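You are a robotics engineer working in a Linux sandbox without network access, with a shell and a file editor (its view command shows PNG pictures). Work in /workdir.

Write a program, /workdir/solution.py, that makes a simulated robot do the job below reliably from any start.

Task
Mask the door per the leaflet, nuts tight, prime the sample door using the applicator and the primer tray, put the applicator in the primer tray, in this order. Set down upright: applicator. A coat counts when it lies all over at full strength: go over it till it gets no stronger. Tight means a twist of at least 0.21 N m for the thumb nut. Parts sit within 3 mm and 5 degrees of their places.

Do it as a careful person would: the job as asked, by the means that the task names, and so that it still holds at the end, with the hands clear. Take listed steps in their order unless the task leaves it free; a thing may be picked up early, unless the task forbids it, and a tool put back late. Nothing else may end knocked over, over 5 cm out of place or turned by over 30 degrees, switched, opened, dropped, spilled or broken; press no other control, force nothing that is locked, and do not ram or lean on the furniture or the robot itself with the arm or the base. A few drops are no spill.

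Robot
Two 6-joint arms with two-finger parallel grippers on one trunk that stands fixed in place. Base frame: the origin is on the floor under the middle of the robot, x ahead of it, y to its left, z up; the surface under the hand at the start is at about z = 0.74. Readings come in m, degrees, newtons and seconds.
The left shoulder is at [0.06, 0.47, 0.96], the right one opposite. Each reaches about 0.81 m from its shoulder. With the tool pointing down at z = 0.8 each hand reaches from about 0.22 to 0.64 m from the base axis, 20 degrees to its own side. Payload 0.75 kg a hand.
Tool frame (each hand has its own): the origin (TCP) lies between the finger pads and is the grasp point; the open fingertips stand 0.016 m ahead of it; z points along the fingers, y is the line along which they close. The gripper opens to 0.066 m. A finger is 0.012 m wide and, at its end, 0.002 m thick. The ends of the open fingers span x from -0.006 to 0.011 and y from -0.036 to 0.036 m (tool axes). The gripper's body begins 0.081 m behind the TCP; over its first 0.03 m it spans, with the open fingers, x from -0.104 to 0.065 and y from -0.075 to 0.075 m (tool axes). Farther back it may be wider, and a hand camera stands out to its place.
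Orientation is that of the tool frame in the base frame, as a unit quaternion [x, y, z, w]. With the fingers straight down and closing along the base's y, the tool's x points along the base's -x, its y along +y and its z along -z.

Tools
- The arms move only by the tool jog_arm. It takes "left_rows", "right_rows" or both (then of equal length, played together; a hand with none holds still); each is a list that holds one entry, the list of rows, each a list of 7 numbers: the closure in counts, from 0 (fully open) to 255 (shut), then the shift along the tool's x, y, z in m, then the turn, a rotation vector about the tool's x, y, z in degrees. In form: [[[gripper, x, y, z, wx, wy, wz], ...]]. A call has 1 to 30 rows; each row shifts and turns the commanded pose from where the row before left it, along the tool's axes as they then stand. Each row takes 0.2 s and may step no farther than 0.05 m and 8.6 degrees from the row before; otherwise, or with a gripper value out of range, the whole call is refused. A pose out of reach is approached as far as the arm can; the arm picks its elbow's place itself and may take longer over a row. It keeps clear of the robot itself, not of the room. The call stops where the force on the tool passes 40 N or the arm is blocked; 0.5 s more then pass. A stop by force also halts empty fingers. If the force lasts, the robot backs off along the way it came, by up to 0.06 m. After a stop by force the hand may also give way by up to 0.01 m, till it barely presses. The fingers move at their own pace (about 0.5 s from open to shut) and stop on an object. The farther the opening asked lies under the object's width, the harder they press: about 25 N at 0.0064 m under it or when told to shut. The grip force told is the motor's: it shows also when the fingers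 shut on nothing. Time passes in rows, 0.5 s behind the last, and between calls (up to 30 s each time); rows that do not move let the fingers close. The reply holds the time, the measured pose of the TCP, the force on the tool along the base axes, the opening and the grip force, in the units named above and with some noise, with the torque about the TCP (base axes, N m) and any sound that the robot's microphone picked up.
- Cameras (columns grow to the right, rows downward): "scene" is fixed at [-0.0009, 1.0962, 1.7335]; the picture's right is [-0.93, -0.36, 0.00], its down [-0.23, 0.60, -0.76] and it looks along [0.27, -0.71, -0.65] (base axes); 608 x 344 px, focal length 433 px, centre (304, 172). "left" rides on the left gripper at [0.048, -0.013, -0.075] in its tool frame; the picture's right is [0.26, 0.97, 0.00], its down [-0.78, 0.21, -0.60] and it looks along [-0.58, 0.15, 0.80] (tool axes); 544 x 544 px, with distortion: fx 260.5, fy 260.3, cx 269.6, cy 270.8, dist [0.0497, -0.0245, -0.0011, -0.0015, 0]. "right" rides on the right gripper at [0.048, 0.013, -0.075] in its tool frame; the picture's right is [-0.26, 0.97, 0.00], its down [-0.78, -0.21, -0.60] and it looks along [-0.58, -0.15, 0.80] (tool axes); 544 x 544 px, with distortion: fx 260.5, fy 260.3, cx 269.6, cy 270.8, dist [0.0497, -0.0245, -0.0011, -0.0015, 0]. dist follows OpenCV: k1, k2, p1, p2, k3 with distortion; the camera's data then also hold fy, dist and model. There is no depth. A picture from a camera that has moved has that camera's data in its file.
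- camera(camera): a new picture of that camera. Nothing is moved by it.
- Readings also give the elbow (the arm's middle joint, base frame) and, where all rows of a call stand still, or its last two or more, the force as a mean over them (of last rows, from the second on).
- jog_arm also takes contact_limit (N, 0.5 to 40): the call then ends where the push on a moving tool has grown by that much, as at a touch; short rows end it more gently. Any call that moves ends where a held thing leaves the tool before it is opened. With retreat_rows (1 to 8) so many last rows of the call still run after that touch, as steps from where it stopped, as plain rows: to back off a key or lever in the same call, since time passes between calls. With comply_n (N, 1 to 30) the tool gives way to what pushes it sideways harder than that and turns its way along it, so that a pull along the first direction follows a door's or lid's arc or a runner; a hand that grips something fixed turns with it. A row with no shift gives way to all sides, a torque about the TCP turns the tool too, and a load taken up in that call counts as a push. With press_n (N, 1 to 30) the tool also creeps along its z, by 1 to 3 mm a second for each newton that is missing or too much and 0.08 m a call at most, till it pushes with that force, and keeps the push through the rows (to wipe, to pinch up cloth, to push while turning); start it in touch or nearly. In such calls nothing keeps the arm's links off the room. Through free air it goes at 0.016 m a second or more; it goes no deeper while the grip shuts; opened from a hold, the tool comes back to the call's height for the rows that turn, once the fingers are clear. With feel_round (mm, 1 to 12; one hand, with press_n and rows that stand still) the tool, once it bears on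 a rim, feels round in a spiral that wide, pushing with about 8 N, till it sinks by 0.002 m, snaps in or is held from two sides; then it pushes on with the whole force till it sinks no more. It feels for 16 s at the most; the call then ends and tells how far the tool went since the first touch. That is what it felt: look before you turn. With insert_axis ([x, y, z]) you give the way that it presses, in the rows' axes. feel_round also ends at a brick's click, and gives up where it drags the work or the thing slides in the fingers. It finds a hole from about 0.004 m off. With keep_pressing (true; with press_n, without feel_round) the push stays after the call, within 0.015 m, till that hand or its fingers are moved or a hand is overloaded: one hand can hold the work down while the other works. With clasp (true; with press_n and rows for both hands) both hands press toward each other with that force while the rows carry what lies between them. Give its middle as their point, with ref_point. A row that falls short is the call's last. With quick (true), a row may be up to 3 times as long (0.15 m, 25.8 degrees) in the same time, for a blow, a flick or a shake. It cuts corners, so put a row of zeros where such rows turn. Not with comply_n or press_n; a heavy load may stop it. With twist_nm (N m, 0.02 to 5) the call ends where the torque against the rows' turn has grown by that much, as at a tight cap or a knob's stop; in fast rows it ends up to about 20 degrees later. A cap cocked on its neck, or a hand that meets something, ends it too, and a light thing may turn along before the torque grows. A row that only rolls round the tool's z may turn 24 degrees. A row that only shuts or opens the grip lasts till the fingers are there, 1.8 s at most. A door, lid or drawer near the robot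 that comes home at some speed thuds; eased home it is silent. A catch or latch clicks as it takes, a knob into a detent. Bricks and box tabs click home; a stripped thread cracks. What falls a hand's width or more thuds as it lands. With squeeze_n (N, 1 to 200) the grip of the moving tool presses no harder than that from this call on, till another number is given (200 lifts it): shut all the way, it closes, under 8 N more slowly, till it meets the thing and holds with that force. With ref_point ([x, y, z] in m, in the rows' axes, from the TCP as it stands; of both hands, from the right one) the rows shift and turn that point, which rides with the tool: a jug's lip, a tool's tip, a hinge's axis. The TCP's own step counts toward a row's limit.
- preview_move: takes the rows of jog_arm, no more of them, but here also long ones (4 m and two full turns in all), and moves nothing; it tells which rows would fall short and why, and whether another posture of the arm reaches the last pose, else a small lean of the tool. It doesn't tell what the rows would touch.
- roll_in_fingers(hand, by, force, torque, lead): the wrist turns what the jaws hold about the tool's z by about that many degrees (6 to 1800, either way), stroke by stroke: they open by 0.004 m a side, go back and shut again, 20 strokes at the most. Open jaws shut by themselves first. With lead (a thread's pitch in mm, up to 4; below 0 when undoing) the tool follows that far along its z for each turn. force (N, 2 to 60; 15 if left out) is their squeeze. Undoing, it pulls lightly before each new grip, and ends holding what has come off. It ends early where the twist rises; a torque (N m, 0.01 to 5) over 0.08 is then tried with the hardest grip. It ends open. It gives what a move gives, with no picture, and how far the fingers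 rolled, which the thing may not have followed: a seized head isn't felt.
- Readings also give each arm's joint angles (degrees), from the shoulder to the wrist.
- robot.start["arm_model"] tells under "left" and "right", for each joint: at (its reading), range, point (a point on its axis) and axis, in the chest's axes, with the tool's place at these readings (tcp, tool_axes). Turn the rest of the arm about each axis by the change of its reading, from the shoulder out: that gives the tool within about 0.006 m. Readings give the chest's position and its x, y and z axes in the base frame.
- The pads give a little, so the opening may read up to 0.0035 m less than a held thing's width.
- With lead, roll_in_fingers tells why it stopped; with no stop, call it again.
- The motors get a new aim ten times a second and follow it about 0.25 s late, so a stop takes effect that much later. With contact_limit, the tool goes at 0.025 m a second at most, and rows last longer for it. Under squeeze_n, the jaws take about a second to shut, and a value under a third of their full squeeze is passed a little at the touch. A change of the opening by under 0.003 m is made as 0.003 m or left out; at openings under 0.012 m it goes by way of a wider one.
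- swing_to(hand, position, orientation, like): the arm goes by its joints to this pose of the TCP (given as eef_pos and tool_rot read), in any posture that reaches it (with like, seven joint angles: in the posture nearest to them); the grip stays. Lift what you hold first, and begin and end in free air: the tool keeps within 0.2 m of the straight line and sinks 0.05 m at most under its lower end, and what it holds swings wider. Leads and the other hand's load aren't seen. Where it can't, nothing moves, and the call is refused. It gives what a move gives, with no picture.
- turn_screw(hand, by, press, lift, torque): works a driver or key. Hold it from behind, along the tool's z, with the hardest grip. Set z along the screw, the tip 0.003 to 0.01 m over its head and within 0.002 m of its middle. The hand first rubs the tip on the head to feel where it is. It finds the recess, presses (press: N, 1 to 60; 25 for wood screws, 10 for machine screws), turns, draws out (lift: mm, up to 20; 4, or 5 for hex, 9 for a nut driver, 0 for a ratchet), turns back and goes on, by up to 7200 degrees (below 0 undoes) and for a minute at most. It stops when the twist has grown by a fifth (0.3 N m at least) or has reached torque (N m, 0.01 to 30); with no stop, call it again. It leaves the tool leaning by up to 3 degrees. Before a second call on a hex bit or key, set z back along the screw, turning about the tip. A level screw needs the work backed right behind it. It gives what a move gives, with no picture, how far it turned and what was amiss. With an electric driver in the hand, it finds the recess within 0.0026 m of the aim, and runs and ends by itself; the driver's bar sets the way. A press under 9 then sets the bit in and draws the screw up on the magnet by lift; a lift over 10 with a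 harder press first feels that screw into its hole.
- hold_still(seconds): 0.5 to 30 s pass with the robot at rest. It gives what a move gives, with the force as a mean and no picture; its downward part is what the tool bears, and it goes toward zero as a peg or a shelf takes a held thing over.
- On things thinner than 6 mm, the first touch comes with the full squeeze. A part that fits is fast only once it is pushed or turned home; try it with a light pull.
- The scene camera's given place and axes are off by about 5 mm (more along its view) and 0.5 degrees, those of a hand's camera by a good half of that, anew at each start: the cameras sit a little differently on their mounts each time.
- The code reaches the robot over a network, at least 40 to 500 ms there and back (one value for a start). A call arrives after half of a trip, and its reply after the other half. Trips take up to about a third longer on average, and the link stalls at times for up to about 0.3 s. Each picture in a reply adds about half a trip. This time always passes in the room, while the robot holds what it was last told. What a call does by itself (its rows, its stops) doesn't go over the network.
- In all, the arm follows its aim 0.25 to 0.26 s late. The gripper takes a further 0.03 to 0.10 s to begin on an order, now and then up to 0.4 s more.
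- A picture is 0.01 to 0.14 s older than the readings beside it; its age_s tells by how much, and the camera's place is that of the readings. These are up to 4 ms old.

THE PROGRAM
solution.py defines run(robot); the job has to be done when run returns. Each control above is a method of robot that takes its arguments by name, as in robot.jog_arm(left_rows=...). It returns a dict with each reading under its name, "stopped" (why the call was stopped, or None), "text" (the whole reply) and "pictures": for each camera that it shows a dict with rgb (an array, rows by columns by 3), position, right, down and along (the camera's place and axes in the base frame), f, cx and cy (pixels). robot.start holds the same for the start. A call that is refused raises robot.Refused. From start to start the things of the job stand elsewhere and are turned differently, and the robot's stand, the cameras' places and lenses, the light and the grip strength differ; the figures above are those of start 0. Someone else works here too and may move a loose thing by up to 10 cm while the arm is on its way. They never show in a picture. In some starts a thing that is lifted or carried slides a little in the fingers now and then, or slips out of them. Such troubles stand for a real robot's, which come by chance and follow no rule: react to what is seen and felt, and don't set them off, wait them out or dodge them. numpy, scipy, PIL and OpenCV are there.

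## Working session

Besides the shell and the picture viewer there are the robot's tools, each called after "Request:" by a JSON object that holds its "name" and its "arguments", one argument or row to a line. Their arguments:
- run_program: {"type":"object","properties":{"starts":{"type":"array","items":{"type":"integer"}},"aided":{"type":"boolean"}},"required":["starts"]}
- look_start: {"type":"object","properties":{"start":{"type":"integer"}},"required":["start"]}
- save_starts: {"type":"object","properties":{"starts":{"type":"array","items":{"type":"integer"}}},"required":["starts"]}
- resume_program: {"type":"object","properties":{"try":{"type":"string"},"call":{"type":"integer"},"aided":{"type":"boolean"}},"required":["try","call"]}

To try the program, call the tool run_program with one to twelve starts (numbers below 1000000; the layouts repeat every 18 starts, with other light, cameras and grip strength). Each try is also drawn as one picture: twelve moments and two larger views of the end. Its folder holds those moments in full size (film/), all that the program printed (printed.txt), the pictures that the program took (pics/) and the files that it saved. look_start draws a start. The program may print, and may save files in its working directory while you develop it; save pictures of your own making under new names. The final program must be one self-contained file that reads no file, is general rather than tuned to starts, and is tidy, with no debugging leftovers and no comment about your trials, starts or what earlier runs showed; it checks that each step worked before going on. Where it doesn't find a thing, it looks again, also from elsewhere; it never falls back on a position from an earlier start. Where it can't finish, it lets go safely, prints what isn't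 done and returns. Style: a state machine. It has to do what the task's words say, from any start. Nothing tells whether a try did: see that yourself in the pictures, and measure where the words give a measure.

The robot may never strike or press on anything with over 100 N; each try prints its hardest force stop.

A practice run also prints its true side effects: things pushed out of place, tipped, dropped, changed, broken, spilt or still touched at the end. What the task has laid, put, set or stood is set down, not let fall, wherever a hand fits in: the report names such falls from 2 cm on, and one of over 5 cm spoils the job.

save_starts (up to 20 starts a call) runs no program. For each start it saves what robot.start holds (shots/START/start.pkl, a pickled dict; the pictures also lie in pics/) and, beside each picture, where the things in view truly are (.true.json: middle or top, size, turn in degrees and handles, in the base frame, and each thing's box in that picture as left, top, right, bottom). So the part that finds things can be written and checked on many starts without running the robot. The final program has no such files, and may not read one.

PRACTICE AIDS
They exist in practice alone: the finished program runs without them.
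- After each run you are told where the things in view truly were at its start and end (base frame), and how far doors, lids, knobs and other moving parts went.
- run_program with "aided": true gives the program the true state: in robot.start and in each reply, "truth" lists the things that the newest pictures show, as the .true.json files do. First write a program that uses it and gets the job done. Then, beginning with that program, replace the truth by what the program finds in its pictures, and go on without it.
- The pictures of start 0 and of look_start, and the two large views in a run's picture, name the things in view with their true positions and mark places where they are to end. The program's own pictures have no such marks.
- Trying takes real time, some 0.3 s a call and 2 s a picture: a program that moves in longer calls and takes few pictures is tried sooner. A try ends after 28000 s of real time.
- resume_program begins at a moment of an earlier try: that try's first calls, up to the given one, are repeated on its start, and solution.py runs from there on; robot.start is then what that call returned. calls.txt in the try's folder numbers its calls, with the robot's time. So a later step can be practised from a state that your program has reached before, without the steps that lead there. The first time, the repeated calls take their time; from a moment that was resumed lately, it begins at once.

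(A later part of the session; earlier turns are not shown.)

```bash
cd /workdir && cat src/a_geo.py src/b_*.py
```

```text
"""Masks the sample door, tightens the thumb nuts, primes the panel and puts the applicator in the tray.

Lengths are in metres, angles in radians. The work frame has its origin on the table under the middle of
the door, x away from the robot, y to its left and z up.
"""
import contextlib
import copy
import enum
import functools
import itertools

import cv2
import numpy as np
from scipy.optimize import least_squares
from scipy.spatial.transform import Rotation

DEG = np.pi / 180
UP = np.array([0.0, 0.0, 1.0])


class Trouble(Exception):
    """A step did not work out."""


class Stopped(Trouble):
    """A move was cut short."""


# ---------------------------------------------------------------- geometry

def rot_x(a):
    c, s = np.cos(a), np.sin(a)
    return np.array([[1, 0, 0], [0, c, -s], [0, s, c]])


def rot_y(a):
    c, s = np.cos(a), np.sin(a)
    return np.array([[c, 0, s], [0, 1, 0], [-s, 0, c]])


def rot_z(a):
    c, s = np.cos(a), np.sin(a)
    return np.array([[c, -s, 0], [s, c, 0], [0, 0, 1]])


def frame(rot=np.eye(3), at=(0, 0, 0)):
    pose = np.eye(4)
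    pose[:3, :3], pose[:3, 3] = rot, at
    return pose


def inverse(pose):
    return frame(pose[:3, :3].T, -pose[:3, :3].T @ pose[:3, 3])


def apply(pose, points):
    return np.asarray(points) @ pose[:3, :3].T + pose[:3, 3]


def turn_of(vector):
    return cv2.Rodrigues(np.asarray(vector, float))[0]


def vector_of(rot):
    return Rotation.from_matrix(rot).as_rotvec()


def nudged(pose, change):
    """The pose shifted by change[:3] and turned by change[3:] about its own origin, in the outer axes."""
    return frame(turn_of(change[3:]) @ pose[:3, :3], pose[:3, 3] + change[:3])


def change_of(start, end):
    return np.r_[end[:3, 3] - start[:3, 3], vector_of(end[:3, :3] @ start[:3, :3].T)]


def shifted(pose, by):
    return frame(pose[:3, :3], pose[:3, 3] + by)


def line(start, end, step):
    """Poses along a straight move, a step apart."""
    change = change_of(start, end)
    count = 1 + int(max(np.linalg.norm(change[:3]), 0.15 * np.linalg.norm(change[3:])) / step)
    return [nudged(start, change * k / count) for k in range(1, count + 1)]


def spiral(radii, depths, turns):
    """Shifts that wind round the upright, eight to a turn, from the first radius and depth to the last."""
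    part = np.linspace(0, 1, round(8 * turns))
    radius, angle = np.interp(part, (0, 1), radii), 2 * np.pi * turns * part
    return np.c_[radius * np.cos(angle), radius * np.sin(angle), -np.interp(part, (0, 1), depths)]


def yaw_of(pose):
    return np.arctan2(pose[1, 0], pose[0, 0])


def unit(vector):
    return vector / np.linalg.norm(vector, axis=-1, keepdims=True)


def pointing(heading, lean=0.0, bank=0.0):
    """Tool axes: fingers down, leaning toward the heading, with the camera on the side they come from."""
    return rot_z(heading) @ rot_y(-lean) @ rot_x(bank) @ np.diag([-1.0, 1.0, -1.0])


# ---------------------------------------------------------------- kinematics, from the shoulder

UPPER_ARM, FOREARM, HAND_LENGTH = np.array([0.0595, 0.0, 0.3]), 0.3, 0.1998
UPPER_LENGTH, UPPER_BEND = np.linalg.norm(UPPER_ARM), np.arctan2(UPPER_ARM[0], UPPER_ARM[2])
JOINT_LOW = np.array([-120, -95, 28, -160, 14, -165]) * DEG
JOINT_HIGH = np.array([120, 66, 160, 160, 120, 165]) * DEG


def linkage(q):
    """The tool's pose, and a point on and the direction of each joint's axis."""
    r0 = rot_z(q[0])
    r1 = r0 @ rot_y(q[1])
    r2 = r1 @ rot_y(q[2])
    r3 = r2 @ rot_z(q[3])
    r4 = r3 @ rot_y(q[4])
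    elbow = r1 @ UPPER_ARM
    wrist = elbow + FOREARM * r2[:, 2]
    points = np.array([np.zeros(3), np.zeros(3), elbow, wrist, wrist, wrist])
    axes = np.array([UP, r0[:, 1], r0[:, 1], r2[:, 2], r3[:, 1], r4[:, 2]])
    return frame(r4 @ rot_z(q[5]), wrist + HAND_LENGTH * r4[:, 2]), points, axes


def forward(q):
    return linkage(q)[0]


def jacobian(q):
    tool, points, axes = linkage(q)
    return np.vstack([np.cross(axes, tool[:3, 3] - points).T, axes.T])


def backward(tool):
    """The joint angles for a pose of the tool, elbow up; None where it is too far."""
    wrist = tool[:3, 3] - HAND_LENGTH * tool[:3, 2]
    span = np.linalg.norm(wrist)
    if not 0.05 < span < UPPER_LENGTH + FOREARM:
        return None
    lift = np.arccos((UPPER_LENGTH ** 2 + span ** 2 - FOREARM ** 2) / (2 * UPPER_LENGTH * span))
    bend = np.arccos((span ** 2 - UPPER_LENGTH ** 2 - FOREARM ** 2) / (2 * UPPER_LENGTH * FOREARM))
    q0 = np.arctan2(wrist[1], wrist[0])
    q1 = np.arctan2(np.hypot(wrist[0], wrist[1]), wrist[2]) - lift - UPPER_BEND
    q2 = bend + UPPER_BEND
    m = (rot_z(q0) @ rot_y(q1 + q2)).T @ tool[:3, :3]
    return np.array([q0, q1, q2, np.arctan2(m[1, 2], m[0, 2]), np.arccos(np.clip(m[2, 2], -1, 1)),
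                     np.arctan2(m[2, 1], -m[2, 0])])


def gravity_load(q):
    """Roughly the torque of the arm's own weight at each joint."""
    tool, points, axes = linkage(q)
    centres = np.array([points[2] / 2, (points[2] + points[3]) / 2, points[3] + 0.08 * tool[:3, 2]])
    carried = np.array([[7.8, 6.9, 7.8]] * 2 + [[0, 6.9, 7.8]] + [[0, 0, 7.8]] * 3)
    lever = carried @ centres - carried.sum(1)[:, None] * points
    return lever[:, 0] * axes[:, 1] - lever[:, 1] * axes[:, 0]
from a_geo import *


# ---------------------------------------------------------------- shapes

def rectangle(length, width, x=0.0, y=0.0):
    return np.array([(-1, -1), (1, -1), (1, 1), (-1, 1)]) * (length / 2, width / 2) + (x, y)


def rounded(length, width, radius):
    turns = (np.arange(4)[:, None] + [0, 0.5, 1] + 2) * np.pi / 2
    arcs = radius * np.stack([np.cos(turns), np.sin(turns)], -1)
    return (rectangle(length - 2 * radius, width - 2 * radius)[:, None] + arcs).reshape(-1, 2)


def circle(diameter, x=0.0, y=0.0, corners=20):
    a = np.arange(corners) * 2 * np.pi / corners
    return np.c_[np.cos(a), np.sin(a)] * diameter / 2 + (x, y)


def edge(start, end, outward, face_a, face_b):
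    """Samples along an edge: place, direction, the side away from the colour, and its two faces' normals."""
    count = max(1, int(np.linalg.norm(end - start) / 0.003))
    places = start + np.outer((np.arange(count) + 0.5) / count, end - start)
    return np.array([(p, unit(end - start), outward, face_a, face_b) for p in places])


def sides(polygon):
    """Each side of a polygon as its ends and its outward normal; a clockwise polygon is a hole."""
    ends = np.c_[polygon, np.zeros(len(polygon))]
    return [(a, b, unit(np.cross(b - a, UP))) for a, b in zip(ends, np.roll(ends, -1, 0))]


def prism_edges(polygon, low, high, upright=True, rounding=0.0):
    """Samples along the edges of an upright prism whose top edges may be rounded."""
    walls = sides(polygon)
    slopes = np.array([(0, 0, 22.5), (22.5, 45, 67.5), (67.5, 90, 90)] if rounding else [(0, 45, 90)]) * DEG
    found = []
    for (a, b, out), (_, _, before) in zip(walls, walls[-1:] + walls[:-1]):
        for angles in slopes:
            below, normal, above = np.outer(np.cos(angles), out) + np.outer(np.sin(angles), UP)
            rise = high * UP + rounding * (normal - out - UP)
            found.append(edge(a + rise, b + rise, normal, below, above))
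        found.append(edge(a + low * UP, b + low * UP, out - UP, out, -UP))
        if upright:
            found.append(edge(a + low * UP, a + (high - rounding) * UP, out + before, out, before))
    return np.concatenate(found)


def flat_edges(polygon, height):
    return np.concatenate([edge(a + height * UP, b + height * UP, out, UP, -UP) for a, b, out in sides(polygon)])


class Shape:
    """A thing of one colour made of upright prisms, each given as polygon, foot and top.

    Holes go through the first prism. Marks are further borders of the colour, lines are steps within it.
    """

    def __init__(self, colour, prisms, holes=(), marks=(), edges=None, lines=None, roundings=(0, 0)):
        self.colour, self.prisms, self.lines = colour, prisms, lines
        self.detail = 8 if holes else 4  # how many pixels off the marks may be sought
        outer = [prism_edges(*prism, rounding=rounding) for prism, rounding in zip(prisms, roundings)]
        self.solids = [e[:, 0] for e in outer]
        self.edges = np.concatenate(outer) if edges is None else edges
        self.holes = np.array([(x, y, prisms[0][2] - PLATE) for x, y in holes] or [(0, 0, 0)])
        self.marks = [*marks, *(prism_edges(circle(0.009, x, y, 10)[::-1], *prisms[0][1:], False) for x, y in holes)]
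        self.face = flat_edges(prisms[0][0], prisms[0][2])[:, 0]
        self.points = np.concatenate([s[::max(1, len(s) // 120)] for s in self.solids])
        self.boxes = [(np.r_[p.min(0), low], np.r_[p.max(0), high]) for p, low, high in prisms]


DOOR_TOP, PANEL_TOP, PLATE = 0.030, 0.024, 0.003
PANEL = np.array([0.090, 0.150])
POST_X, PIN_Y, PIN_TOP, STUD_TOP = 0.108, 0.100, 0.0465, 0.050
DOOR = Shape('wood', [(rectangle(0.180, 0.240), 0.012, DOOR_TOP)],
             edges=flat_edges(rectangle(0.179, 0.239), DOOR_TOP),
             lines=flat_edges(rectangle(*PANEL + 0.0005)[::-1], DOOR_TOP))
END_SHIELD = Shape('blue', [(rectangle(0.244, 0.050), 0.0015, PLATE), (rectangle(0.054, 0.013), PLATE, 0.021)],
                   [(x, 0) for x in (-POST_X, POST_X)])
HOLE_Y, HANDLE_Y = 0.0245, -0.0205
SIDE_SHIELD = Shape('orange', [(rectangle(0.250, 0.077), 0.0045, 2 * PLATE),
                               (rectangle(0.058, 0.014, 0, HANDLE_Y), 2 * PLATE, 0.022)],
                    [(x, HOLE_Y) for x in (-PIN_Y, 0, PIN_Y)])
NUT = Shape('black', [(circle(0.0277), 0.0175, 0.028), (circle(0.0175), 0.0, 0.0175)],
            marks=[flat_edges(circle(0.0085, corners=12), 0.028)])
PAD = np.array([0.060, 0.040])
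APPLICATOR = Shape('green', [(rounded(*PAD, 0.002), 0.010, 0.016), (rounded(0.044, 0.022, 0.004), 0.016, 0.058)],
                   roundings=(0.002, 0.004))
PRIMER, PRIMER_TOP = np.array([0.103, 0.093]), 0.010
TRAY = Shape('black', [(rounded(0.110, 0.100, 0.007), 0.002, 0.018)],
             marks=[prism_edges(rectangle(*PRIMER)[::-1], PRIMER_TOP - 0.0015, 0.018, False)])
```

```bash
cd /workdir && cat src/c_eye.py src/d_arm.py
```

```text
from b_shapes import *


# ---------------------------------------------------------------- seeing

def camera_pose(picture):
    u, _, vt = np.linalg.svd(np.c_[picture['right'], picture['down'], picture['along']])
    return frame(u @ vt, picture['position'])


def chroma(rgb):
    """Log ratios of red and of blue to green, and the brightness."""
    level = np.log(cv2.GaussianBlur(rgb.astype(np.float32), (0, 0), 0.8) + 8)
    return level[..., 0] - level[..., 1], level[..., 2] - level[..., 1], np.exp(level.mean(2)) - 8


def colour_cast(rgb):
    """The chroma and the brightness of the greys in a picture."""
    red, blue, light = chroma(rgb)
    grey = (light > 62) & (light < 227) & (np.hypot(red, blue) < 0.25)
    greys = np.c_[red[grey], blue[grey], light[grey]]
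    cast = np.median(greys, 0)
    for _ in range(3):
        cast = np.median(greys[np.linalg.norm(greys[:, :2] - cast[:2], axis=1) < 0.1], 0)
    return cast


def sample(image, pixels, outside=0, mode=cv2.INTER_LINEAR):
    pixels = pixels.astype(np.float32)
    return cv2.remap(image, pixels[..., 0], pixels[..., 1], mode, borderValue=outside)


def grown(mask, size):
    return cv2.dilate(mask.astype(np.uint8), np.ones((size, size), np.uint8)) > 0


class View:
    """A picture freed of lens distortion and colour cast, with its camera's pose in the work frame."""

    def __init__(self, picture, pose, cast):
        self.pose = pose
        self.focal = np.array([picture['f'], picture.get('fy', picture['f'])])
        self.centre = np.array([picture['cx'], picture['cy']])
        matrix = np.array([[self.focal[0], 0, self.centre[0]], [0, self.focal[1], self.centre[1]], [0, 0, 1]])
        self.size = picture['rgb'].shape[:2]
        maps = cv2.initUndistortRectifyMap(matrix, np.array(picture.get('dist', np.zeros(5)), float), None,
                                           matrix, self.size[::-1], cv2.CV_32FC1)
        self.rgb = cv2.remap(picture['rgb'], *maps, cv2.INTER_CUBIC)
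        self.blind = grown(cv2.remap(np.ones(self.size, np.uint8), *maps, cv2.INTER_NEAREST) == 0, 7)
        self.balance = np.float32(np.exp([-cast[0], 0, -cast[1]]))
        red, blue, light = chroma(self.rgb)
        red, blue, warm = red - cast[0], blue - cast[1], red - blue - cast[0] + cast[1]
        wood = (warm > 0.16) & (warm < 0.7) & (blue < -0.1) & (red > -0.03) & (light > 70)
        if wood.any():
            wood &= light > 0.66 * np.percentile(light[wood], 70)
        plain = np.hypot(red, blue) < 0.3
        value = cv2.GaussianBlur(self.rgb * self.balance, (0, 0), 0.8).max(2)
        lit = np.float32(value > 0.65 * cast[2]) + 0.01
        around = cv2.blur(value * lit, (121, 121)) / cv2.blur(lit, (121, 121))
        gleaming = (red > 0.24) & (blue < -0.1) & (light > 170) | (blue < -0.25) & (self.rgb[..., 0] > 240)
        self.masks = {'wood': wood,
                      'black': plain & (value < np.maximum(0.78 * around, 0.45 * cast[2])),
                      'orange': (blue < -0.25) & (warm > 0.62) & (red > 0.2) & (light > 35) | gleaming,
                      'blue': (warm < -0.24) & (blue > 0.14) & (light > 45),
                      'green': (red + blue < -0.36) & (red < -0.2) & (light > 30),
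                      'pale': plain & (light > 0.8 * cast[2])}
        self.dark = grown(~grown(~plain | (light > 58), 7), 9)

    def past(self, solids):
        """This view, taking what these bodies cover as unseen."""
        view = copy.copy(self)
        view.blind = self.blind | grown(self.cover(solids), 9)
        return view

    def hidden(self, colour):
        """Where a thing of this colour could be without showing."""
        return self.blind if colour in ('black', 'pale') else self.blind & ~self.masks[colour] | self.dark

    def contrast(self, colour, pixels):
        """Is greater at pixels of this colour than at those round it."""
        r, g, b = np.moveaxis(sample(self.rgb, pixels, mode=cv2.INTER_CUBIC) * self.balance, -1, 0)
        return {'wood': 0.6 * r + 0.4 * g, 'blue': b - r, 'orange': r - b, 'green': g - (r + b) / 2,
                'black': -np.max([r, g, b], 0)}[colour]

    def project(self, points):
        """Pixels and depths of points."""
        seen = (points - self.pose[:3, 3]) @ self.pose[:3, :3]
        return seen[..., :2] / np.maximum(seen[..., 2:], 1e-4) * self.focal + self.centre, seen[..., 2]

    def cover(self, solids):
        """The mask of convex bodies, each given by points on its edges."""
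        mask = np.zeros(self.size, np.uint8)
        for solid in solids:
            pixels, depth = self.project(solid)
            pixels = pixels[(depth > 0.004) & (np.abs(pixels).max(1) < 20000)]
            if len(pixels) > 2:
                cv2.fillConvexPoly(mask, cv2.convexHull(np.round(pixels * 8).astype(np.int32)), 1, shift=3)
        return mask > 0

    def outline(self, edges, pose):
        """Of these edge samples, those on the outline: their places, pixels and outward normals."""
        eye = apply(inverse(pose), self.pose[:3, 3]) - edges[:, 0]
        edges = edges[(eye * edges[:, 3]).sum(1) * (eye * edges[:, 4]).sum(1) < 0]
        pixels, depth = self.project(apply(pose, edges[:, 0]))
        along, outward = (self.project(apply(pose, edges[:, 0] + 1e-4 * edges[:, k]))[0] - pixels for k in (1, 2))
        normals = unit(along[:, ::-1] * (1, -1) + 1e-12)
        normals *= np.sign((normals * outward).sum(1))[:, None]
        inside = (depth > 0.02) & (pixels > 4).all(1) & (pixels < np.array(self.size[::-1]) - 5).all(1)
        return edges[inside, 0], pixels[inside], normals[inside]

    def match(self, shape, pose, reach):
        """Pairs samples of the shape's outline with the nearest edges of its colour.

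        Gives the places on the shape, the pixels found, the normals, and how many samples should show.
        """
        def across(pixels, steps):
            return pixels[:, None] + np.asarray(steps, float)[:, None] * normals[:, None]

        places, pixels, normals = self.outline(shape.edges, pose)
        if len(places) and len(shape.solids) > 1:
            body = self.cover([apply(pose, s) for s in shape.solids]).astype(np.float32)
            clear = sample(body, across(pixels, [2.5]))[:, 0] < 0.5
            places, pixels, normals = places[clear], pixels[clear], normals[clear]
        extras = [self.outline(mark, pose) for mark in shape.marks] if reach <= shape.detail else []
        searched = len(places) + sum(len(e[0]) for e in extras)
        if shape.lines is not None and reach <= 4:
            extras.append(self.outline(shape.lines, pose))
        places, pixels, normals = (np.concatenate(x) for x in zip((places, pixels, normals), *extras))
        if not len(places):
            return places, pixels, normals, 0
        hidden, colour = (m.astype(np.float32) for m in (self.hidden(shape.colour), self.masks[shape.colour]))
        due = (sample(hidden, across(pixels, [-3, 0, 3]), 1).max(1) < 0.01).sum()
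        steps = np.arange(-reach - 2, reach + 3.0)
        inside = sample(colour, across(pixels, steps)) > 0.5
        ends = inside[:, :-3] & inside[:, 1:-2] & ~inside[:, 2:-1] & ~inside[:, 3:]
        if shape.colour == 'black':  # it may gleam and its shadow is as dark, so only sharp edges tell
            value = 20 - self.contrast('black', across(pixels, steps))
            rise = value[:, 3:] / value[:, :-3]
            ends = (rise > 1.2) & (rise == cv2.dilate(rise, np.ones((1, 5), np.uint8)))
        distance = np.where(ends, steps[1:-2] + 0.5, 1e3)
        distance = distance[np.arange(len(places)), np.abs(distance).argmin(1)]
        distance[searched:] = np.where(inside[searched:, reach - 1], 0, 1e3)
        good = distance < 1e3
        pixels = pixels + (good * distance)[:, None] * normals
        good &= sample(hidden, across(pixels, [-3, 0, 3]), 1).max(1) < 0.01
        steps = np.arange(-4, 4.01, 0.25)
        profile = sum(self.contrast(shape.colour, across(pixels + k * normals[:, ::-1] * (1, -1), steps))
                      for k in (-0.8, 0, 0.8)) / 3
        slope = profile[:, :-4] - profile[:, 4:]
        good &= slope.max(1) > 6
        slope = np.maximum(slope - 0.5 * slope.max(1, keepdims=True), 0)
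        pixels = pixels + (slope @ steps[2:-2] / (slope.sum(1) + 1e-9))[:, None] * normals
        return places[good], pixels[good], normals[good], due


class Fit:
    """The pose at which a shape's outline lies on the edges of its colour in some views.

    The spread tells how far the guess may be off, along and about the given axes.
    """

    def __init__(self, shape, guess, views, spread, reaches=(16, 8, 4, 3), axes=np.eye(3)):
        self.pose, self.count, self.share = guess, 0, 0.0
        scaled = np.kron(np.eye(2), axes) / spread
        prior = scaled @ scaled.T
        for reach in np.repeat(reaches, 2):
            matches = [view.match(shape, self.pose, reach) for view in views]
            if sum(len(m[0]) for m in matches) < 8:
                return
            scale = max(0.5, reach / 6)
            for _ in range(4):
                misses, slopes = (np.concatenate(x) for x in zip(*map(self.misfit, views, matches)))
                weighted = slopes.T / (scale ** 2 + misses ** 2)
                self.information = weighted @ slopes
                pull = weighted @ misses + prior @ change_of(guess, self.pose)
                self.pose = nudged(self.pose, -np.linalg.solve(self.information + prior, pull))
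        self.count = int((np.abs(misses) < 1.2).sum())
        self.share = self.count / max(1, sum(m[3] for m in matches))

    @property
    def sound(self):
        return self.count >= 12 and self.share > 0.35

    def misfit(self, view, match):
        places, found, normals, _ = match
        points = apply(self.pose, places)
        pixels, depth = view.project(points)
        pull = np.c_[normals * view.focal, -((pixels - view.centre) * normals).sum(1)] / depth[:, None]
        pull = pull @ view.pose[:3, :3].T
        return ((pixels - found) * normals).sum(1), np.c_[pull, np.cross(points - self.pose[:3, 3], pull)]


def evidence(views, colour, height, low, high, cell):
    """A map of a level plane: up to 1 where the views show the colour, down to -1 where they show another."""
    grid = np.stack(np.meshgrid(*(np.arange(a, b, cell) for a, b in zip(low, high)), [height], indexing='ij'), -1)
    votes, voters = np.zeros((2,) + grid.shape[:2], np.float32)
    for view in views:
        pixels, depth = view.project(grid[:, :, 0])
        seen = (depth > 0.03) & (sample(view.hidden(colour).astype(np.float32), pixels, 1) < 0.5)
        votes += seen * (2 * sample(view.masks[colour].astype(np.float32), pixels) - 1)
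        voters += seen
    return votes / np.maximum(voters, 1)


def best_places(views, colour, polygon, height, low, high, yaws, count, cell=0.003):
    """Where on a level plane the colour best fills the polygon and ends at its rim: scores and poses."""
    chart = evidence(views, colour, height, low, high, cell)
    half = int(np.linalg.norm(polygon, axis=1).max() / cell) + 5
    scores = []
    for yaw in yaws:
        inner = np.zeros((2 * half + 1,) * 2, np.uint8)
        corners = polygon @ rot_z(yaw)[:2, :2].T / cell + half
        cv2.fillConvexPoly(inner, np.round(corners[:, ::-1] * 8).astype(np.int32), 1, shift=3)
        rim = grown(inner, 7) & ~grown(inner, 3)
        pattern = 0.65 * inner / inner.sum() - 0.35 * rim / rim.sum()
        scores.append(cv2.filter2D(chart, -1, pattern.astype(np.float32), borderType=cv2.BORDER_CONSTANT))
    best, turn = np.max(scores, 0), np.argmax(scores, 0)
    found = []
    for _ in range(count):
        i, j = np.unravel_index(best.argmax(), best.shape)
        found.append((best[i, j], frame(rot_z(yaws[turn[i, j]]), (low[0] + i * cell, low[1] + j * cell, 0))))
        cv2.circle(best, (int(j), int(i)), int(0.7 * np.ptp(polygon, axis=0).min() / cell), -1.0, -1)
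    return found
from c_eye import *


# ---------------------------------------------------------------- one arm

OPEN_WIDTH = 0.066
CAMERA_PLACE = np.array([0.0482, -0.0128, -0.0746])  # in the left tool's frame; the right one is its mirror image


def lofted(sections, spacing):
    """Points on the skin of a body along the tool's z, given by sections (z, x0, x1, y0, y1)."""
    sections = np.array(sections)
    points = []
    for near, far in zip(sections, sections[1:]):
        for z, x0, x1, y0, y1 in np.linspace(near, far, 2 + int(abs(far[0] - near[0]) / spacing)):
            xs, ys = (np.linspace(a, b, 2 + int((b - a) / spacing)) for a, b in ((x0, x1), (y0, y1)))
            points += [(x, y, z) for x in xs for y in ys if x in (x0, x1) or y in (y0, y1) or z == sections[0, 0]]
    return np.unique(np.round(points, 5), axis=0)


FINGER = lofted([(0.016, -0.003, 0.009, 0.0, 0.003), (-0.036, -0.014, 0.018, 0.002, 0.028)], 0.006)
KNUCKLE = lofted([(-0.036, -0.014, 0.018, 0.002, 0.028), (-0.050, -0.017, 0.031, 0.003, 0.031),
                  (-0.081, -0.021, 0.026, 0.004, 0.035)], 0.012)
RAIL = lofted([(-0.064, -0.03, -0.02, -0.08, 0.08), (-0.1, -0.03, -0.02, -0.08, 0.08)], 0.02)
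BODY = np.concatenate([lofted([(near, *span), (far, *span)], 0.018) for near, far, *span in (
    (-0.081, -0.105, -0.024, 0.024, -0.075, 0.075), (-0.081, -0.150, -0.104, -0.030, -0.026, 0.026),
    (-0.070, -0.105, 0.030, 0.065, -0.030, 0.030), (-0.105, -0.230, -0.030, 0.030, -0.030, 0.030))])


def finger_solids(width):
    return [(part + (0, width / 2, 0)) * (1, side, 1) for part in (FINGER, KNUCKLE) for side in (1, -1)]


@functools.lru_cache(None)
def hand_points(width):
    """Points on the hand, each with the room that it wants besides as a fourth number."""
    parts = zip(finger_solids(width) + [BODY], (0, 0, 0.003, 0.003, 0.007))
    return np.concatenate([np.c_[points, np.full(len(points), room)] for points, room in parts])


def closure_for(width):
    return int(np.clip(round(255 * (1 - width / OPEN_WIDTH)), 0, 255))


class Arm:
    """An arm with its hand camera: corrects its readings by a calibration and leads its joints past friction."""

    # Joint zeros, shoulder place and tilt, camera mount, sag of the joints under load.
    USUAL = np.r_[np.zeros(17), np.array([0, -0.02, -0.09, -0.19, -0.09, 0]) * DEG]
    SPREAD = np.r_[np.array([3, 1.5, 1, 3, 2, 2.5]) * DEG, 0.03, 0.03, 0.005, [0.5 * DEG] * 2,
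                   [0.004] * 3, [0.25 * DEG] * 3, np.array([1e-3, 0.03, 0.08, 0.15, 0.1, 1e-3]) * DEG]
    GIVE = np.array([0.45, 0.41, 0.23, 2.0, 0.62, 0.0]) * DEG  # of the joints' drives, per newton metre

    def __init__(self, robot, name, base):
        self.robot, self.name = robot, name
        self.side = 1 if name == 'left' else -1
        self.shoulder = np.array(robot.start['arm_model'][name]['point'][1])
        self.base = base
        self.errors = self.USUAL.copy()
        self.sightings = []
        self.closure = self.closure_sent = 0
        self.parked = False
        self.load = self.grasp = self.hold = None
        self.note(robot.start)
        picture = robot.start['pictures'][name]
        tool, camera = self.root @ forward(self.read), camera_pose(picture)
        self.mount = frame(tool[:3, :3].T @ camera[:3, :3], CAMERA_PLACE * (1, self.side, 1))
        self.camera_offset = (camera - tool @ self.mount)[:3, 3]  # between the pictures' data and the readings
        self.cast = colour_cast(picture['rgb'])
        self.aim = self.read.copy()

    def note(self, reply):
        """Takes in the readings of a reply, merging the joint angles and the pose for their digits."""
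        self.reply = reply
        self.root = frame(np.array(reply['chest axes']).T, reply['chest position']) @ frame(at=self.shoulder)
        q = np.delete(reply[f'{self.name}_joint angles'], 2) * DEG * np.where([1, 0, 0, 1, 0, 1], -self.side, 1)
        tool = frame(Rotation.from_quat(reply[f'{self.name}_tool_rot']).as_matrix(), reply[f'{self.name}_eef_pos'])
        weight = np.repeat([10.0, 0.9], 3)
        slopes = jacobian(q) * weight[:, None]
        miss = change_of(forward(q), inverse(self.root) @ tool) * weight
        self.read = q + np.linalg.solve(slopes.T @ slopes + np.eye(6), slopes.T @ miss)
        self.width = reply[f'{self.name}_width']

    # -- calibration

    def true_joints(self, read, errors):
        return read + errors[:6] + errors[17:] * gravity_load(read)

    def true_root(self, errors):
        return nudged(self.base @ self.root, np.r_[errors[6:11], 0])

    def tool_at(self, read, errors=None):
        errors = self.errors if errors is None else errors
        return self.true_root(errors) @ forward(self.true_joints(read, errors))

    def camera_at(self, read, errors=None):
        errors = self.errors if errors is None else errors
        return self.tool_at(read, errors) @ nudged(self.mount, errors[11:17])

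    @property
    def tool(self):
        return self.tool_at(self.read)

    def solve(self, tool, leeway=0.0):
        """The readings at which the tool truly has this pose; None where the arm cannot get there."""
        q = backward(inverse(self.true_root(self.errors)) @ tool)
        if q is None:
            return None
        read = 2 * q - self.true_joints(q, self.errors)
        return read if (read > JOINT_LOW - leeway).all() and (read < JOINT_HIGH + leeway).all() else None

    def bearing(self, point):
        """The heading from the shoulder to a point."""
        x, y, _ = point - self.true_root(self.errors)[:3, 3]
        return np.arctan2(y, x)

    def nearest(self, tool, leeway):
        """The readings for this pose, drawn in toward the shoulder as far as need be."""
        inward = -rot_z(self.bearing(tool[:3, 3]))[:, 0]
        reads = (self.solve(shifted(tool, pull * inward), leeway) for pull in 0.001 * np.arange(11) ** 2)
        return next((read for read in reads if read is not None), None)

    def calibrate(self):
        """Fits the errors of the arm and its camera to all its sightings of the door."""
        def misses(scaled):
            errors = self.USUAL + scaled * self.SPREAD
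            return np.concatenate([scaled] + [weight @ change_of(np.eye(4), self.camera_at(read, errors) @ door)
                                              for read, door, weight in self.sightings])

        result = least_squares(misses, (self.errors - self.USUAL) / self.SPREAD, loss='soft_l1', f_scale=2, max_nfev=15)
        self.errors = self.USUAL + result.x * self.SPREAD

    def sight(self, view, fit):
        doubt = 4 * np.linalg.inv(fit.information + np.eye(6)) + np.diag(np.repeat([2e-4, 8e-4], 3) ** 2)
        self.sightings.append((view.read, inverse(view.pose) @ fit.pose, np.linalg.cholesky(np.linalg.inv(doubt)).T))
        self.calibrate()

    def look(self):
        picture = self.robot.camera(camera=self.name)['pictures'][self.name]
        read = backward(inverse(self.root) @ shifted(camera_pose(picture), -self.camera_offset) @ inverse(self.mount))
        view = View(picture, self.camera_at(read), self.cast)
        view.read = read
        return view.past([apply(self.tool_at(read), s) for s in finger_solids(self.width) + [RAIL]])

    # -- motion

    def slack(self, q):
        """How far the command lies from each joint when its friction bears nothing."""
        load = gravity_load(q)
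        return np.array([0, 0.17 - 0.185 * load[1], -0.15, -load[3], -0.11 - 0.5 * load[4], 0]) * DEG

    def breakaway(self, q, way):
        """How much farther it must lie for the joint to move this way."""
        load = gravity_load(q)[1]
        rising, falling = [0.16, 0.35 + 0.066 * load, 0.38, 0.18, 0.25, 0.08], [0.17, 0.3 + 0.15 * load, 0.42, 0.18, 0.26, 0.08]
        return way * np.where(way > 0, rising, falling) * DEG

    def felt_aim(self):
        """Where the command stands, judged from the motors' force."""
        _, points, axes = linkage(self.read)
        force = self.reply.get(f'{self.name}_mean force', self.reply[f'{self.name}_contact_force'])
        strain = np.cross(axes, points[3] - points) @ force + axes @ self.reply[f'{self.name}_ft_torque']
        return self.read + self.slack(self.read) - strain * self.GIVE

    def send(self, aims):
        """Plays commanded joint angles as rows, after the fingers have gone to their closure."""
        rows, last = [[self.closure] + [0.0] * 6] * (self.closure != self.closure_sent), forward(self.aim)
        for aim in aims:
            step = inverse(last) @ forward(aim)
            turn = vector_of(step[:3, :3])
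            parts = 1 + int(max(np.linalg.norm(step[:3, 3]) / 0.049, np.linalg.norm(turn) / (8.5 * DEG)))
            for k in range(parts):
                shift = turn_of(-turn * k / parts) @ step[:3, 3] / parts
                rows.append([self.closure, *np.round(np.r_[shift, turn / parts / DEG], 7).tolist()])
            last = forward(aim)
        self.aim, self.closure_sent, self.parked = np.array(aims[-1]), self.closure, False
        for k in range(0, len(rows), 30):
            self.note(self.robot.jog_arm(**{f'{self.name}_rows': [rows[k:k + 30]]}))
            if self.reply['stopped']:
                self.aim = self.felt_aim()
                raise Stopped(f'the {self.name} arm was stopped: {self.reply["stopped"]}')

    def led(self, path):
        """The commands that take the joints through these readings."""
        aims, far, way = [], self.read, np.zeros(6)
        for q in path:
            way = np.where(np.abs(q - far) > 0.06 * DEG, np.sign(q - far), way)
            far = np.where((q - far) * way > 0, q, far)
            aims.append(q + self.slack(q) + self.breakaway(q, way))
        return aims

    def play(self, path, rest=True, free=True):
        """Moves through joint readings, one a row; at rest no joint is left creeping.

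        Only in free air does the motors' force tell where the command stands.
        """
        if free:
            self.aim = self.felt_aim()
        aims = self.led(path)
        if rest:
            aims += [aims[-1]] * 2 + [path[-1] + self.slack(path[-1])] * 4
        self.send(aims)

    def swing(self, stops, pace=1.0, rest=True):
        """Goes by the joints from stop to stop, easing into each."""
        path = []
        for start, end in zip([self.read, *stops], stops):
            places = [forward(q)[:3, 3] for q in np.linspace(start, end, 9)]
            length = np.linalg.norm(np.diff(places, axis=0), axis=1).sum()
            count = 2 + int(max(length / 0.028, np.abs(end - start).max() / (5 * DEG)) / pace)
            path += list(start + np.outer(1 - np.cos(np.arange(1, count + 1) * np.pi / count), end - start) / 2)
        self.play(path, rest)

    def trace(self, poses, **options):
        """Moves the tool through these poses, one a row."""
        path = [self.nearest(pose, 6 * DEG) for pose in poses]
        if any(q is None for q in path):
            raise Trouble(f'the {self.name} arm does not reach')
        self.play(path, **options)

    def glide(self, end, step=0.006, **options):
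        self.trace(line(self.tool, end, step), **options)

    def settle(self, goal, tolerance, point=np.zeros(3), swivel=0.03, tries=6):
        """Corrects with as few joints as will do, till a point that rides with the tool is at its place.

        An error of heading counts as a shift at the swivel's distance.
        """
        weight = np.array([1, 1, 0.5, 0.035, 0.035, swivel])
        for _ in range(tries):
            tool = self.tool
            miss = change_of(tool @ frame(at=point), goal @ frame(at=point)) * weight
            if np.linalg.norm(miss) < tolerance:
                return True
            slopes = np.array([change_of(tool @ frame(at=point), self.tool_at(self.read + 1e-4 * e) @ frame(at=point))
                               for e in np.eye(6)]).T * 1e4 * weight[:, None]
            options = []
            for used in itertools.product((0, 1), (0, 1) if abs(miss[2]) > 0.0015 else (0,), *[(0, 1)] * 4):
                step = np.linalg.lstsq(slopes * used, miss, rcond=1e-6)[0] * used
                options.append((np.sum((slopes @ step - miss) ** 2) + sum(used) * 0.00025 ** 2, step))
            self.play([self.read + min(options, key=lambda option: option[0])[1]])
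        return False

    @property
    def holding(self):
        return self.load is not None and self.width > self.grasp.span - 0.006

    def grip(self, width):
        self.closure = closure_for(width)
        self.send([self.aim] * 2)
```

```bash
cd /workdir && cat src/e_bench.py
```

```text
from d_arm import *


# ---------------------------------------------------------------- things and the room between them

class Grasp:
    """A way to hold a thing: the tool's pose in the thing's frame, and the thing's width there."""

    def __init__(self, kind, heading, lean, span, drawback):
        axes = pointing(heading, lean)
        self.tool = frame(axes, kind.grip - axes @ kind.pad)
        self.heading, self.lean, self.span = heading, lean, span
        self.opening = min(OPEN_WIDTH, span + 0.022)
        self.cost = drawback + 0.5 * (lean / (45 * DEG)) ** 2


class Kind:
    """A sort of thing. The pad point of the fingers goes to its grip point; it looks the same after a period."""

    def __init__(self, name, count, shape, period, grip=None, pad=None, ways=()):
        self.name, self.count, self.shape, self.period = name, count, shape, period
        self.grip, self.pad = np.array(grip), np.array(pad)
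        self.grasps = sorted((Grasp(self, heading * DEG, lean * DEG, span, drawback) for heading, span, drawback in ways
                              for lean in range(-42, 57, 7)), key=lambda grasp: grasp.cost)

    def alike(self, pose, period=None):
        """This pose turned about its upright by each number of periods."""
        return [pose @ frame(rot_z(turn)) for turn in np.arange(0, 359 * DEG, period or self.period or 20 * DEG)]


END = Kind('end shield', 2, END_SHIELD, 180 * DEG, (0, 0, 0.013), (0.003, 0, 0.012), [(0, 0.013, 0)])
SIDE = Kind('side shield', 2, SIDE_SHIELD, 360 * DEG, (0, HANDLE_Y, 0.015), (0.003, 0, 0.012),
            [(0, 0.014, 0), (180, 0.014, 0)])
THUMB_NUT = Kind('thumb nut', 2, NUT, 0, (0, 0, 0.0228), (0.002, 0, 0.008), [(0, 0.0277, 0)])
PAD_TOOL = Kind('applicator', 1, APPLICATOR, 180 * DEG, (0, 0, 0.040), (0.003, 0, 0.004),
                [(0, 0.022, 0), (90, 0.044, 0.3)])
PRIMER_TRAY = Kind('primer tray', 1, TRAY, 180 * DEG)
KINDS = (SIDE, END, PRIMER_TRAY, PAD_TOOL, THUMB_NUT)


class Thing:
    def __init__(self, kind, pose):
        self.kind, self.pose = kind, pose
        self.mounted = self.wet = False

    def solids(self):
        return [apply(self.pose, solid) for solid in self.kind.shape.solids]

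    def boxes(self):
        return [(self.pose, low, high) for low, high in self.kind.shape.boxes]


class Space:
    """The room over the table that some boxes leave; each box is a pose with a low and a high corner."""

    def __init__(self, boxes):
        self.boxes = boxes
        self.axes = np.array([pose[:3, :3] for pose, _, _ in boxes])
        self.middles = np.array([apply(pose, np.add(low, high) / 2) for pose, low, high in boxes])
        self.halves = np.array([np.subtract(high, low) / 2 for _, low, high in boxes])
        self.extents = np.einsum('bij,bj->bi', np.abs(self.axes), self.halves) + 0.04

    def clearance(self, pose, points, table=True):
        """The least gap, up to 0.03, that these points leave beyond the room they want."""
        room, points = points[:, 3], apply(pose, points[:, :3])
        gap = min(0.03, (points[:, 2] - room).min()) if table else 0.03
        near = ((self.middles + self.extents > points.min(0)) & (self.middles - self.extents < points.max(0))).all(1)
        for axes, middle, half in zip(self.axes[near], self.middles[near], self.halves[near]):
            beyond = np.abs((points - middle) @ axes) - half
            distance = np.linalg.norm(np.maximum(beyond, 0), axis=1) + np.minimum(beyond.max(1), 0)
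            gap = min(gap, (distance - room).min())
        return gap


def fixed_boxes(base):
    """The jig with its door and posts, and the robot's own stand."""
    boxes = [(np.eye(4), (-0.120, -0.125, 0), (0.120, 0.125, 0.012)),
             (np.eye(4), (-0.098, -0.125, 0), (0.098, 0.125, DOOR_TOP)),
             (base, (-0.3, -0.6, 0.5), (0.19, 0.6, 0.82))]
    for x, y in itertools.product((-POST_X, POST_X), (-PIN_Y, 0, PIN_Y)):
        boxes += [(frame(at=(x, y, 0)), (-0.009, -0.009, 0), (0.009, 0.009, DOOR_TOP)),
                  (frame(at=(x, y, 0)), (-0.004, -0.004, 0), (0.004, 0.004, STUD_TOP))]
    return boxes


# ---------------------------------------------------------------- finding

TABLE_LOW, TABLE_HIGH = np.array([-0.23, -0.58]), np.array([0.40, 0.68])


def filled(shape, pose, views):
    """The share of a shape's visible area that has its colour."""
    right = total = 0
    for view in views:
        area = ~grown(~view.cover([apply(pose, s) for s in shape.solids]), 3) & ~view.hidden(shape.colour)
        if shape.colour == 'black':
            area &= ~view.cover([apply(pose, shape.face)])
        if shape.colour == 'orange':  # where it gleams, it looks like wood or paler
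            area &= view.masks['orange'] | ~view.masks['wood'] & (view.rgb[..., 0] < 245)
        right, total = right + (area & view.masks[shape.colour]).sum(), total + area.sum()
    return (right + 20) / (total + 20)


def refit(kind, guess, views, reaches=(16, 8, 4, 3)):
    """The fit of a thing that rests near this pose, or None if the views do not show it there."""
    fit = Fit(kind.shape, guess, views, [0.02, 0.02, 0.001, 0.005, 0.005, 0.2 if kind.period else 1e-4], reaches)
    fit.fill = filled(kind.shape, fit.pose, views)
    return fit if fit.sound and fit.fill > 0.65 else None


def clearest(views, point, count):
    """The nearest views that show this point."""
    def shows(view):
        pixel, depth = view.project(point)
        return depth > 0.05 and sample(view.blind.astype(np.float32), pixel[None, None], 1)[0, 0] < 0.5

    return sorted(filter(shows, views), key=lambda view: np.linalg.norm(view.pose[:3, 3] - point))[:count]


def likely_places(kind, views, low, high, floor):
    """Poses at which the views may show a thing of this kind standing on a floor."""
    colour, (polygon, _, level) = kind.shape.colour, kind.shape.prisms[0]
    turns = np.arange(0, max(kind.period - DEG, DEG), 180 * DEG)
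    if kind is PRIMER_TRAY:
        colour, polygon, level, turns = 'pale', rectangle(0.096, 0.086), PRIMER_TOP, (0, 90 * DEG)
    yaws, count = (np.arange(0, 180, 4) * DEG, 5) if kind.period else ([0.0], 16)
    return [place @ frame(rot_z(turn), floor * UP) for score, place in
            best_places(views, colour, polygon, floor + level, low, high, yaws, count) if score > 0.25 for turn in turns]


def leaflet_boxes(views):
    """The leaflet leans back from the pale strip at its foot."""
    _, foot = best_places(views, 'pale', rectangle(0.012, 0.42), 0.006, (0.15, -0.42), (0.36, 0.42),
                          np.arange(-20, 21, 2) * DEG, 1)[0]
    return [(foot @ frame(rot_y(27 * DEG)), (-0.012, -0.23, 0), (0.1, 0.23, 0.31))]


# ---------------------------------------------------------------- planning

REGRASP_COST = 2.8
CRUISE_HEIGHT = 0.068  # clears any loose thing, wherever it may have been moved


def effort(read):
    """Grows as joints come near their limits."""
    if read is None:
        return np.inf
    margin = np.minimum(read - JOINT_LOW, JOINT_HIGH - read) / DEG
    return (np.exp(-margin / 12) + 2 * np.exp(-margin / 4)).sum()


def backed_off(tool):
    return shifted(tool, 0.02 * UP - 0.045 * tool[:3, 2])


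def strain_at(arm, tool):
    """How awkward it is to work with the tool at this pose; infinite where the arm cannot."""
    cost = effort(arm.solve(tool)) if tool[2, 2] < -0.3 else np.inf
    return cost if cost < np.inf and arm.solve(shifted(tool, 0.03 * UP)) is not None else np.inf


def tightness(tool, opening, space):
    """How cramped the open hand is on its way to this pose; infinite where it would touch something."""
    hand, back = hand_points(opening), backed_off(tool)
    gap = space.clearance(tool, hand)
    if gap > 0.001:
        gap = min(gap, space.clearance((tool + back) / 2, hand), space.clearance(back, hand))
    return np.exp(-gap / 0.003) if gap > 0.001 else np.inf


def cheapest(options, surcharge):
    """Of options that begin with their cost, the one that costs least with its surcharge; None if none will do."""
    best = (np.inf,)
    for option in sorted(options, key=lambda option: option[0]):
        if option[0] >= best[0]:
            break
        total = option[0] + surcharge(*option[1:])
        if total < best[0]:
            best = (total, *option[1:])
    return best if best[0] < np.inf else None


class Station:
    """Where a thing is to be worked with: choices, each a list of its poses that all have to be within reach."""

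    def __init__(self, choices, space):
        self.choices, self.space = choices, space
        self.known = {}

    def best(self, arm, grasp):
        """The cost and the poses of the choice that is easiest with this arm and grasp."""
        if (arm, grasp) not in self.known:
            options = [(max(strain_at(arm, pose @ grasp.tool) for pose in poses), poses) for poses in self.choices]
            self.known[arm, grasp] = cheapest(options, lambda poses: max(
                tightness(pose @ grasp.tool, grasp.opening, self.space) for pose in poses)) or (np.inf, None)
        return self.known[arm, grasp]


def best_leg(arms, kind, stations, later=()):
    """Cost, arm and grasp that serve these stations best without letting go, and the later ones if they can."""
    best = np.inf, None, None
    for grasp, arm in itertools.product(kind.grasps, arms):
        cost = grasp.cost
        for station, most in [(s, np.inf) for s in stations] + [(s, REGRASP_COST) for s in later]:
            if cost < best[0]:
                cost += min(most, station.best(arm, grasp)[0])
        if cost < best[0]:
            best = cost, arm, grasp
    return best


def sighted(arm, axes, target, distance):
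    """The tool's pose with these axes at which its camera sees the target past the fingers."""
    return frame(axes, target - axes @ (arm.mount[:3, 3] + distance * np.array([-0.28, 0, 0.96])))


def viewpoint(arm, space, target, distance, lean=10 * DEG, swerve=0.0):
    """A free pose for a look at the target, as near as can be to this lean and this swerve from the arm's line."""
    options = []
    for more, turn in itertools.product(np.arange(-20, 46, 10) * DEG, np.arange(-80, 81, 20) * DEG):
        tool = sighted(arm, pointing(arm.bearing(target) + swerve + turn, lean + more), target, distance)
        options.append((effort(arm.solve(tool)) + more ** 2 + 0.5 * turn ** 2, tool))
    best = cheapest(options, lambda tool: 0 if space.clearance(tool, hand_points(OPEN_WIDTH)) > 0.025 else np.inf)


def route(arm, goal, space, points):
    """The lowest way to a pose on which these points of the tool and its load stay clear, as joint readings.

    Next to a tight start or goal it may be as tight as there.
    """
    def between(first, last):
        return [arm.tool_at(read) for read in np.linspace(first, last, 3 + int(np.abs(last - first).max() / (2.5 * DEG)))]

    def lowest(tool):
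        return apply(tool, points[:, :3])[:, 2].min()

    def clear(tool, widening):
        wanted = [gap + widening * max(0, np.linalg.norm((tool - end)[:2, 3]) - 0.03) for end, gap in ends]
        return space.clearance(tool, points) >= min(0.02, *wanted)

    ends, last = [(tool, space.clearance(tool, points) - 0.002) for tool in (arm.tool, goal)], arm.nearest(goal, 4 * DEG)
    if last is None:
        raise Trouble(f'the {arm.name} arm does not reach')
    hang = max(end[2, 3] - lowest(end) for end, _ in ends)
    for widening, height in itertools.product((0.2, 0.05, 0), np.arange(CRUISE_HEIGHT + hang, 0.42, 0.012)):
        up, over = (arm.nearest(shifted(end, (height - end[2, 3]) * UP), 4 * DEG) if end[2, 3] < height else read
                    for (end, _), read in zip(ends, (arm.read, last)))
        if up is not None and over is not None and min(map(lowest, between(up, over))) > CRUISE_HEIGHT - 0.006:
            legs = [(a, b) for a, b in itertools.pairwise([arm.read, up, over, last]) if a is not b]
            if all(clear(tool, widening) for leg in legs for tool in between(*leg)):
                return [stop for _, stop in legs]
    raise Trouble(f'there is no free way for the {arm.name} arm')
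```

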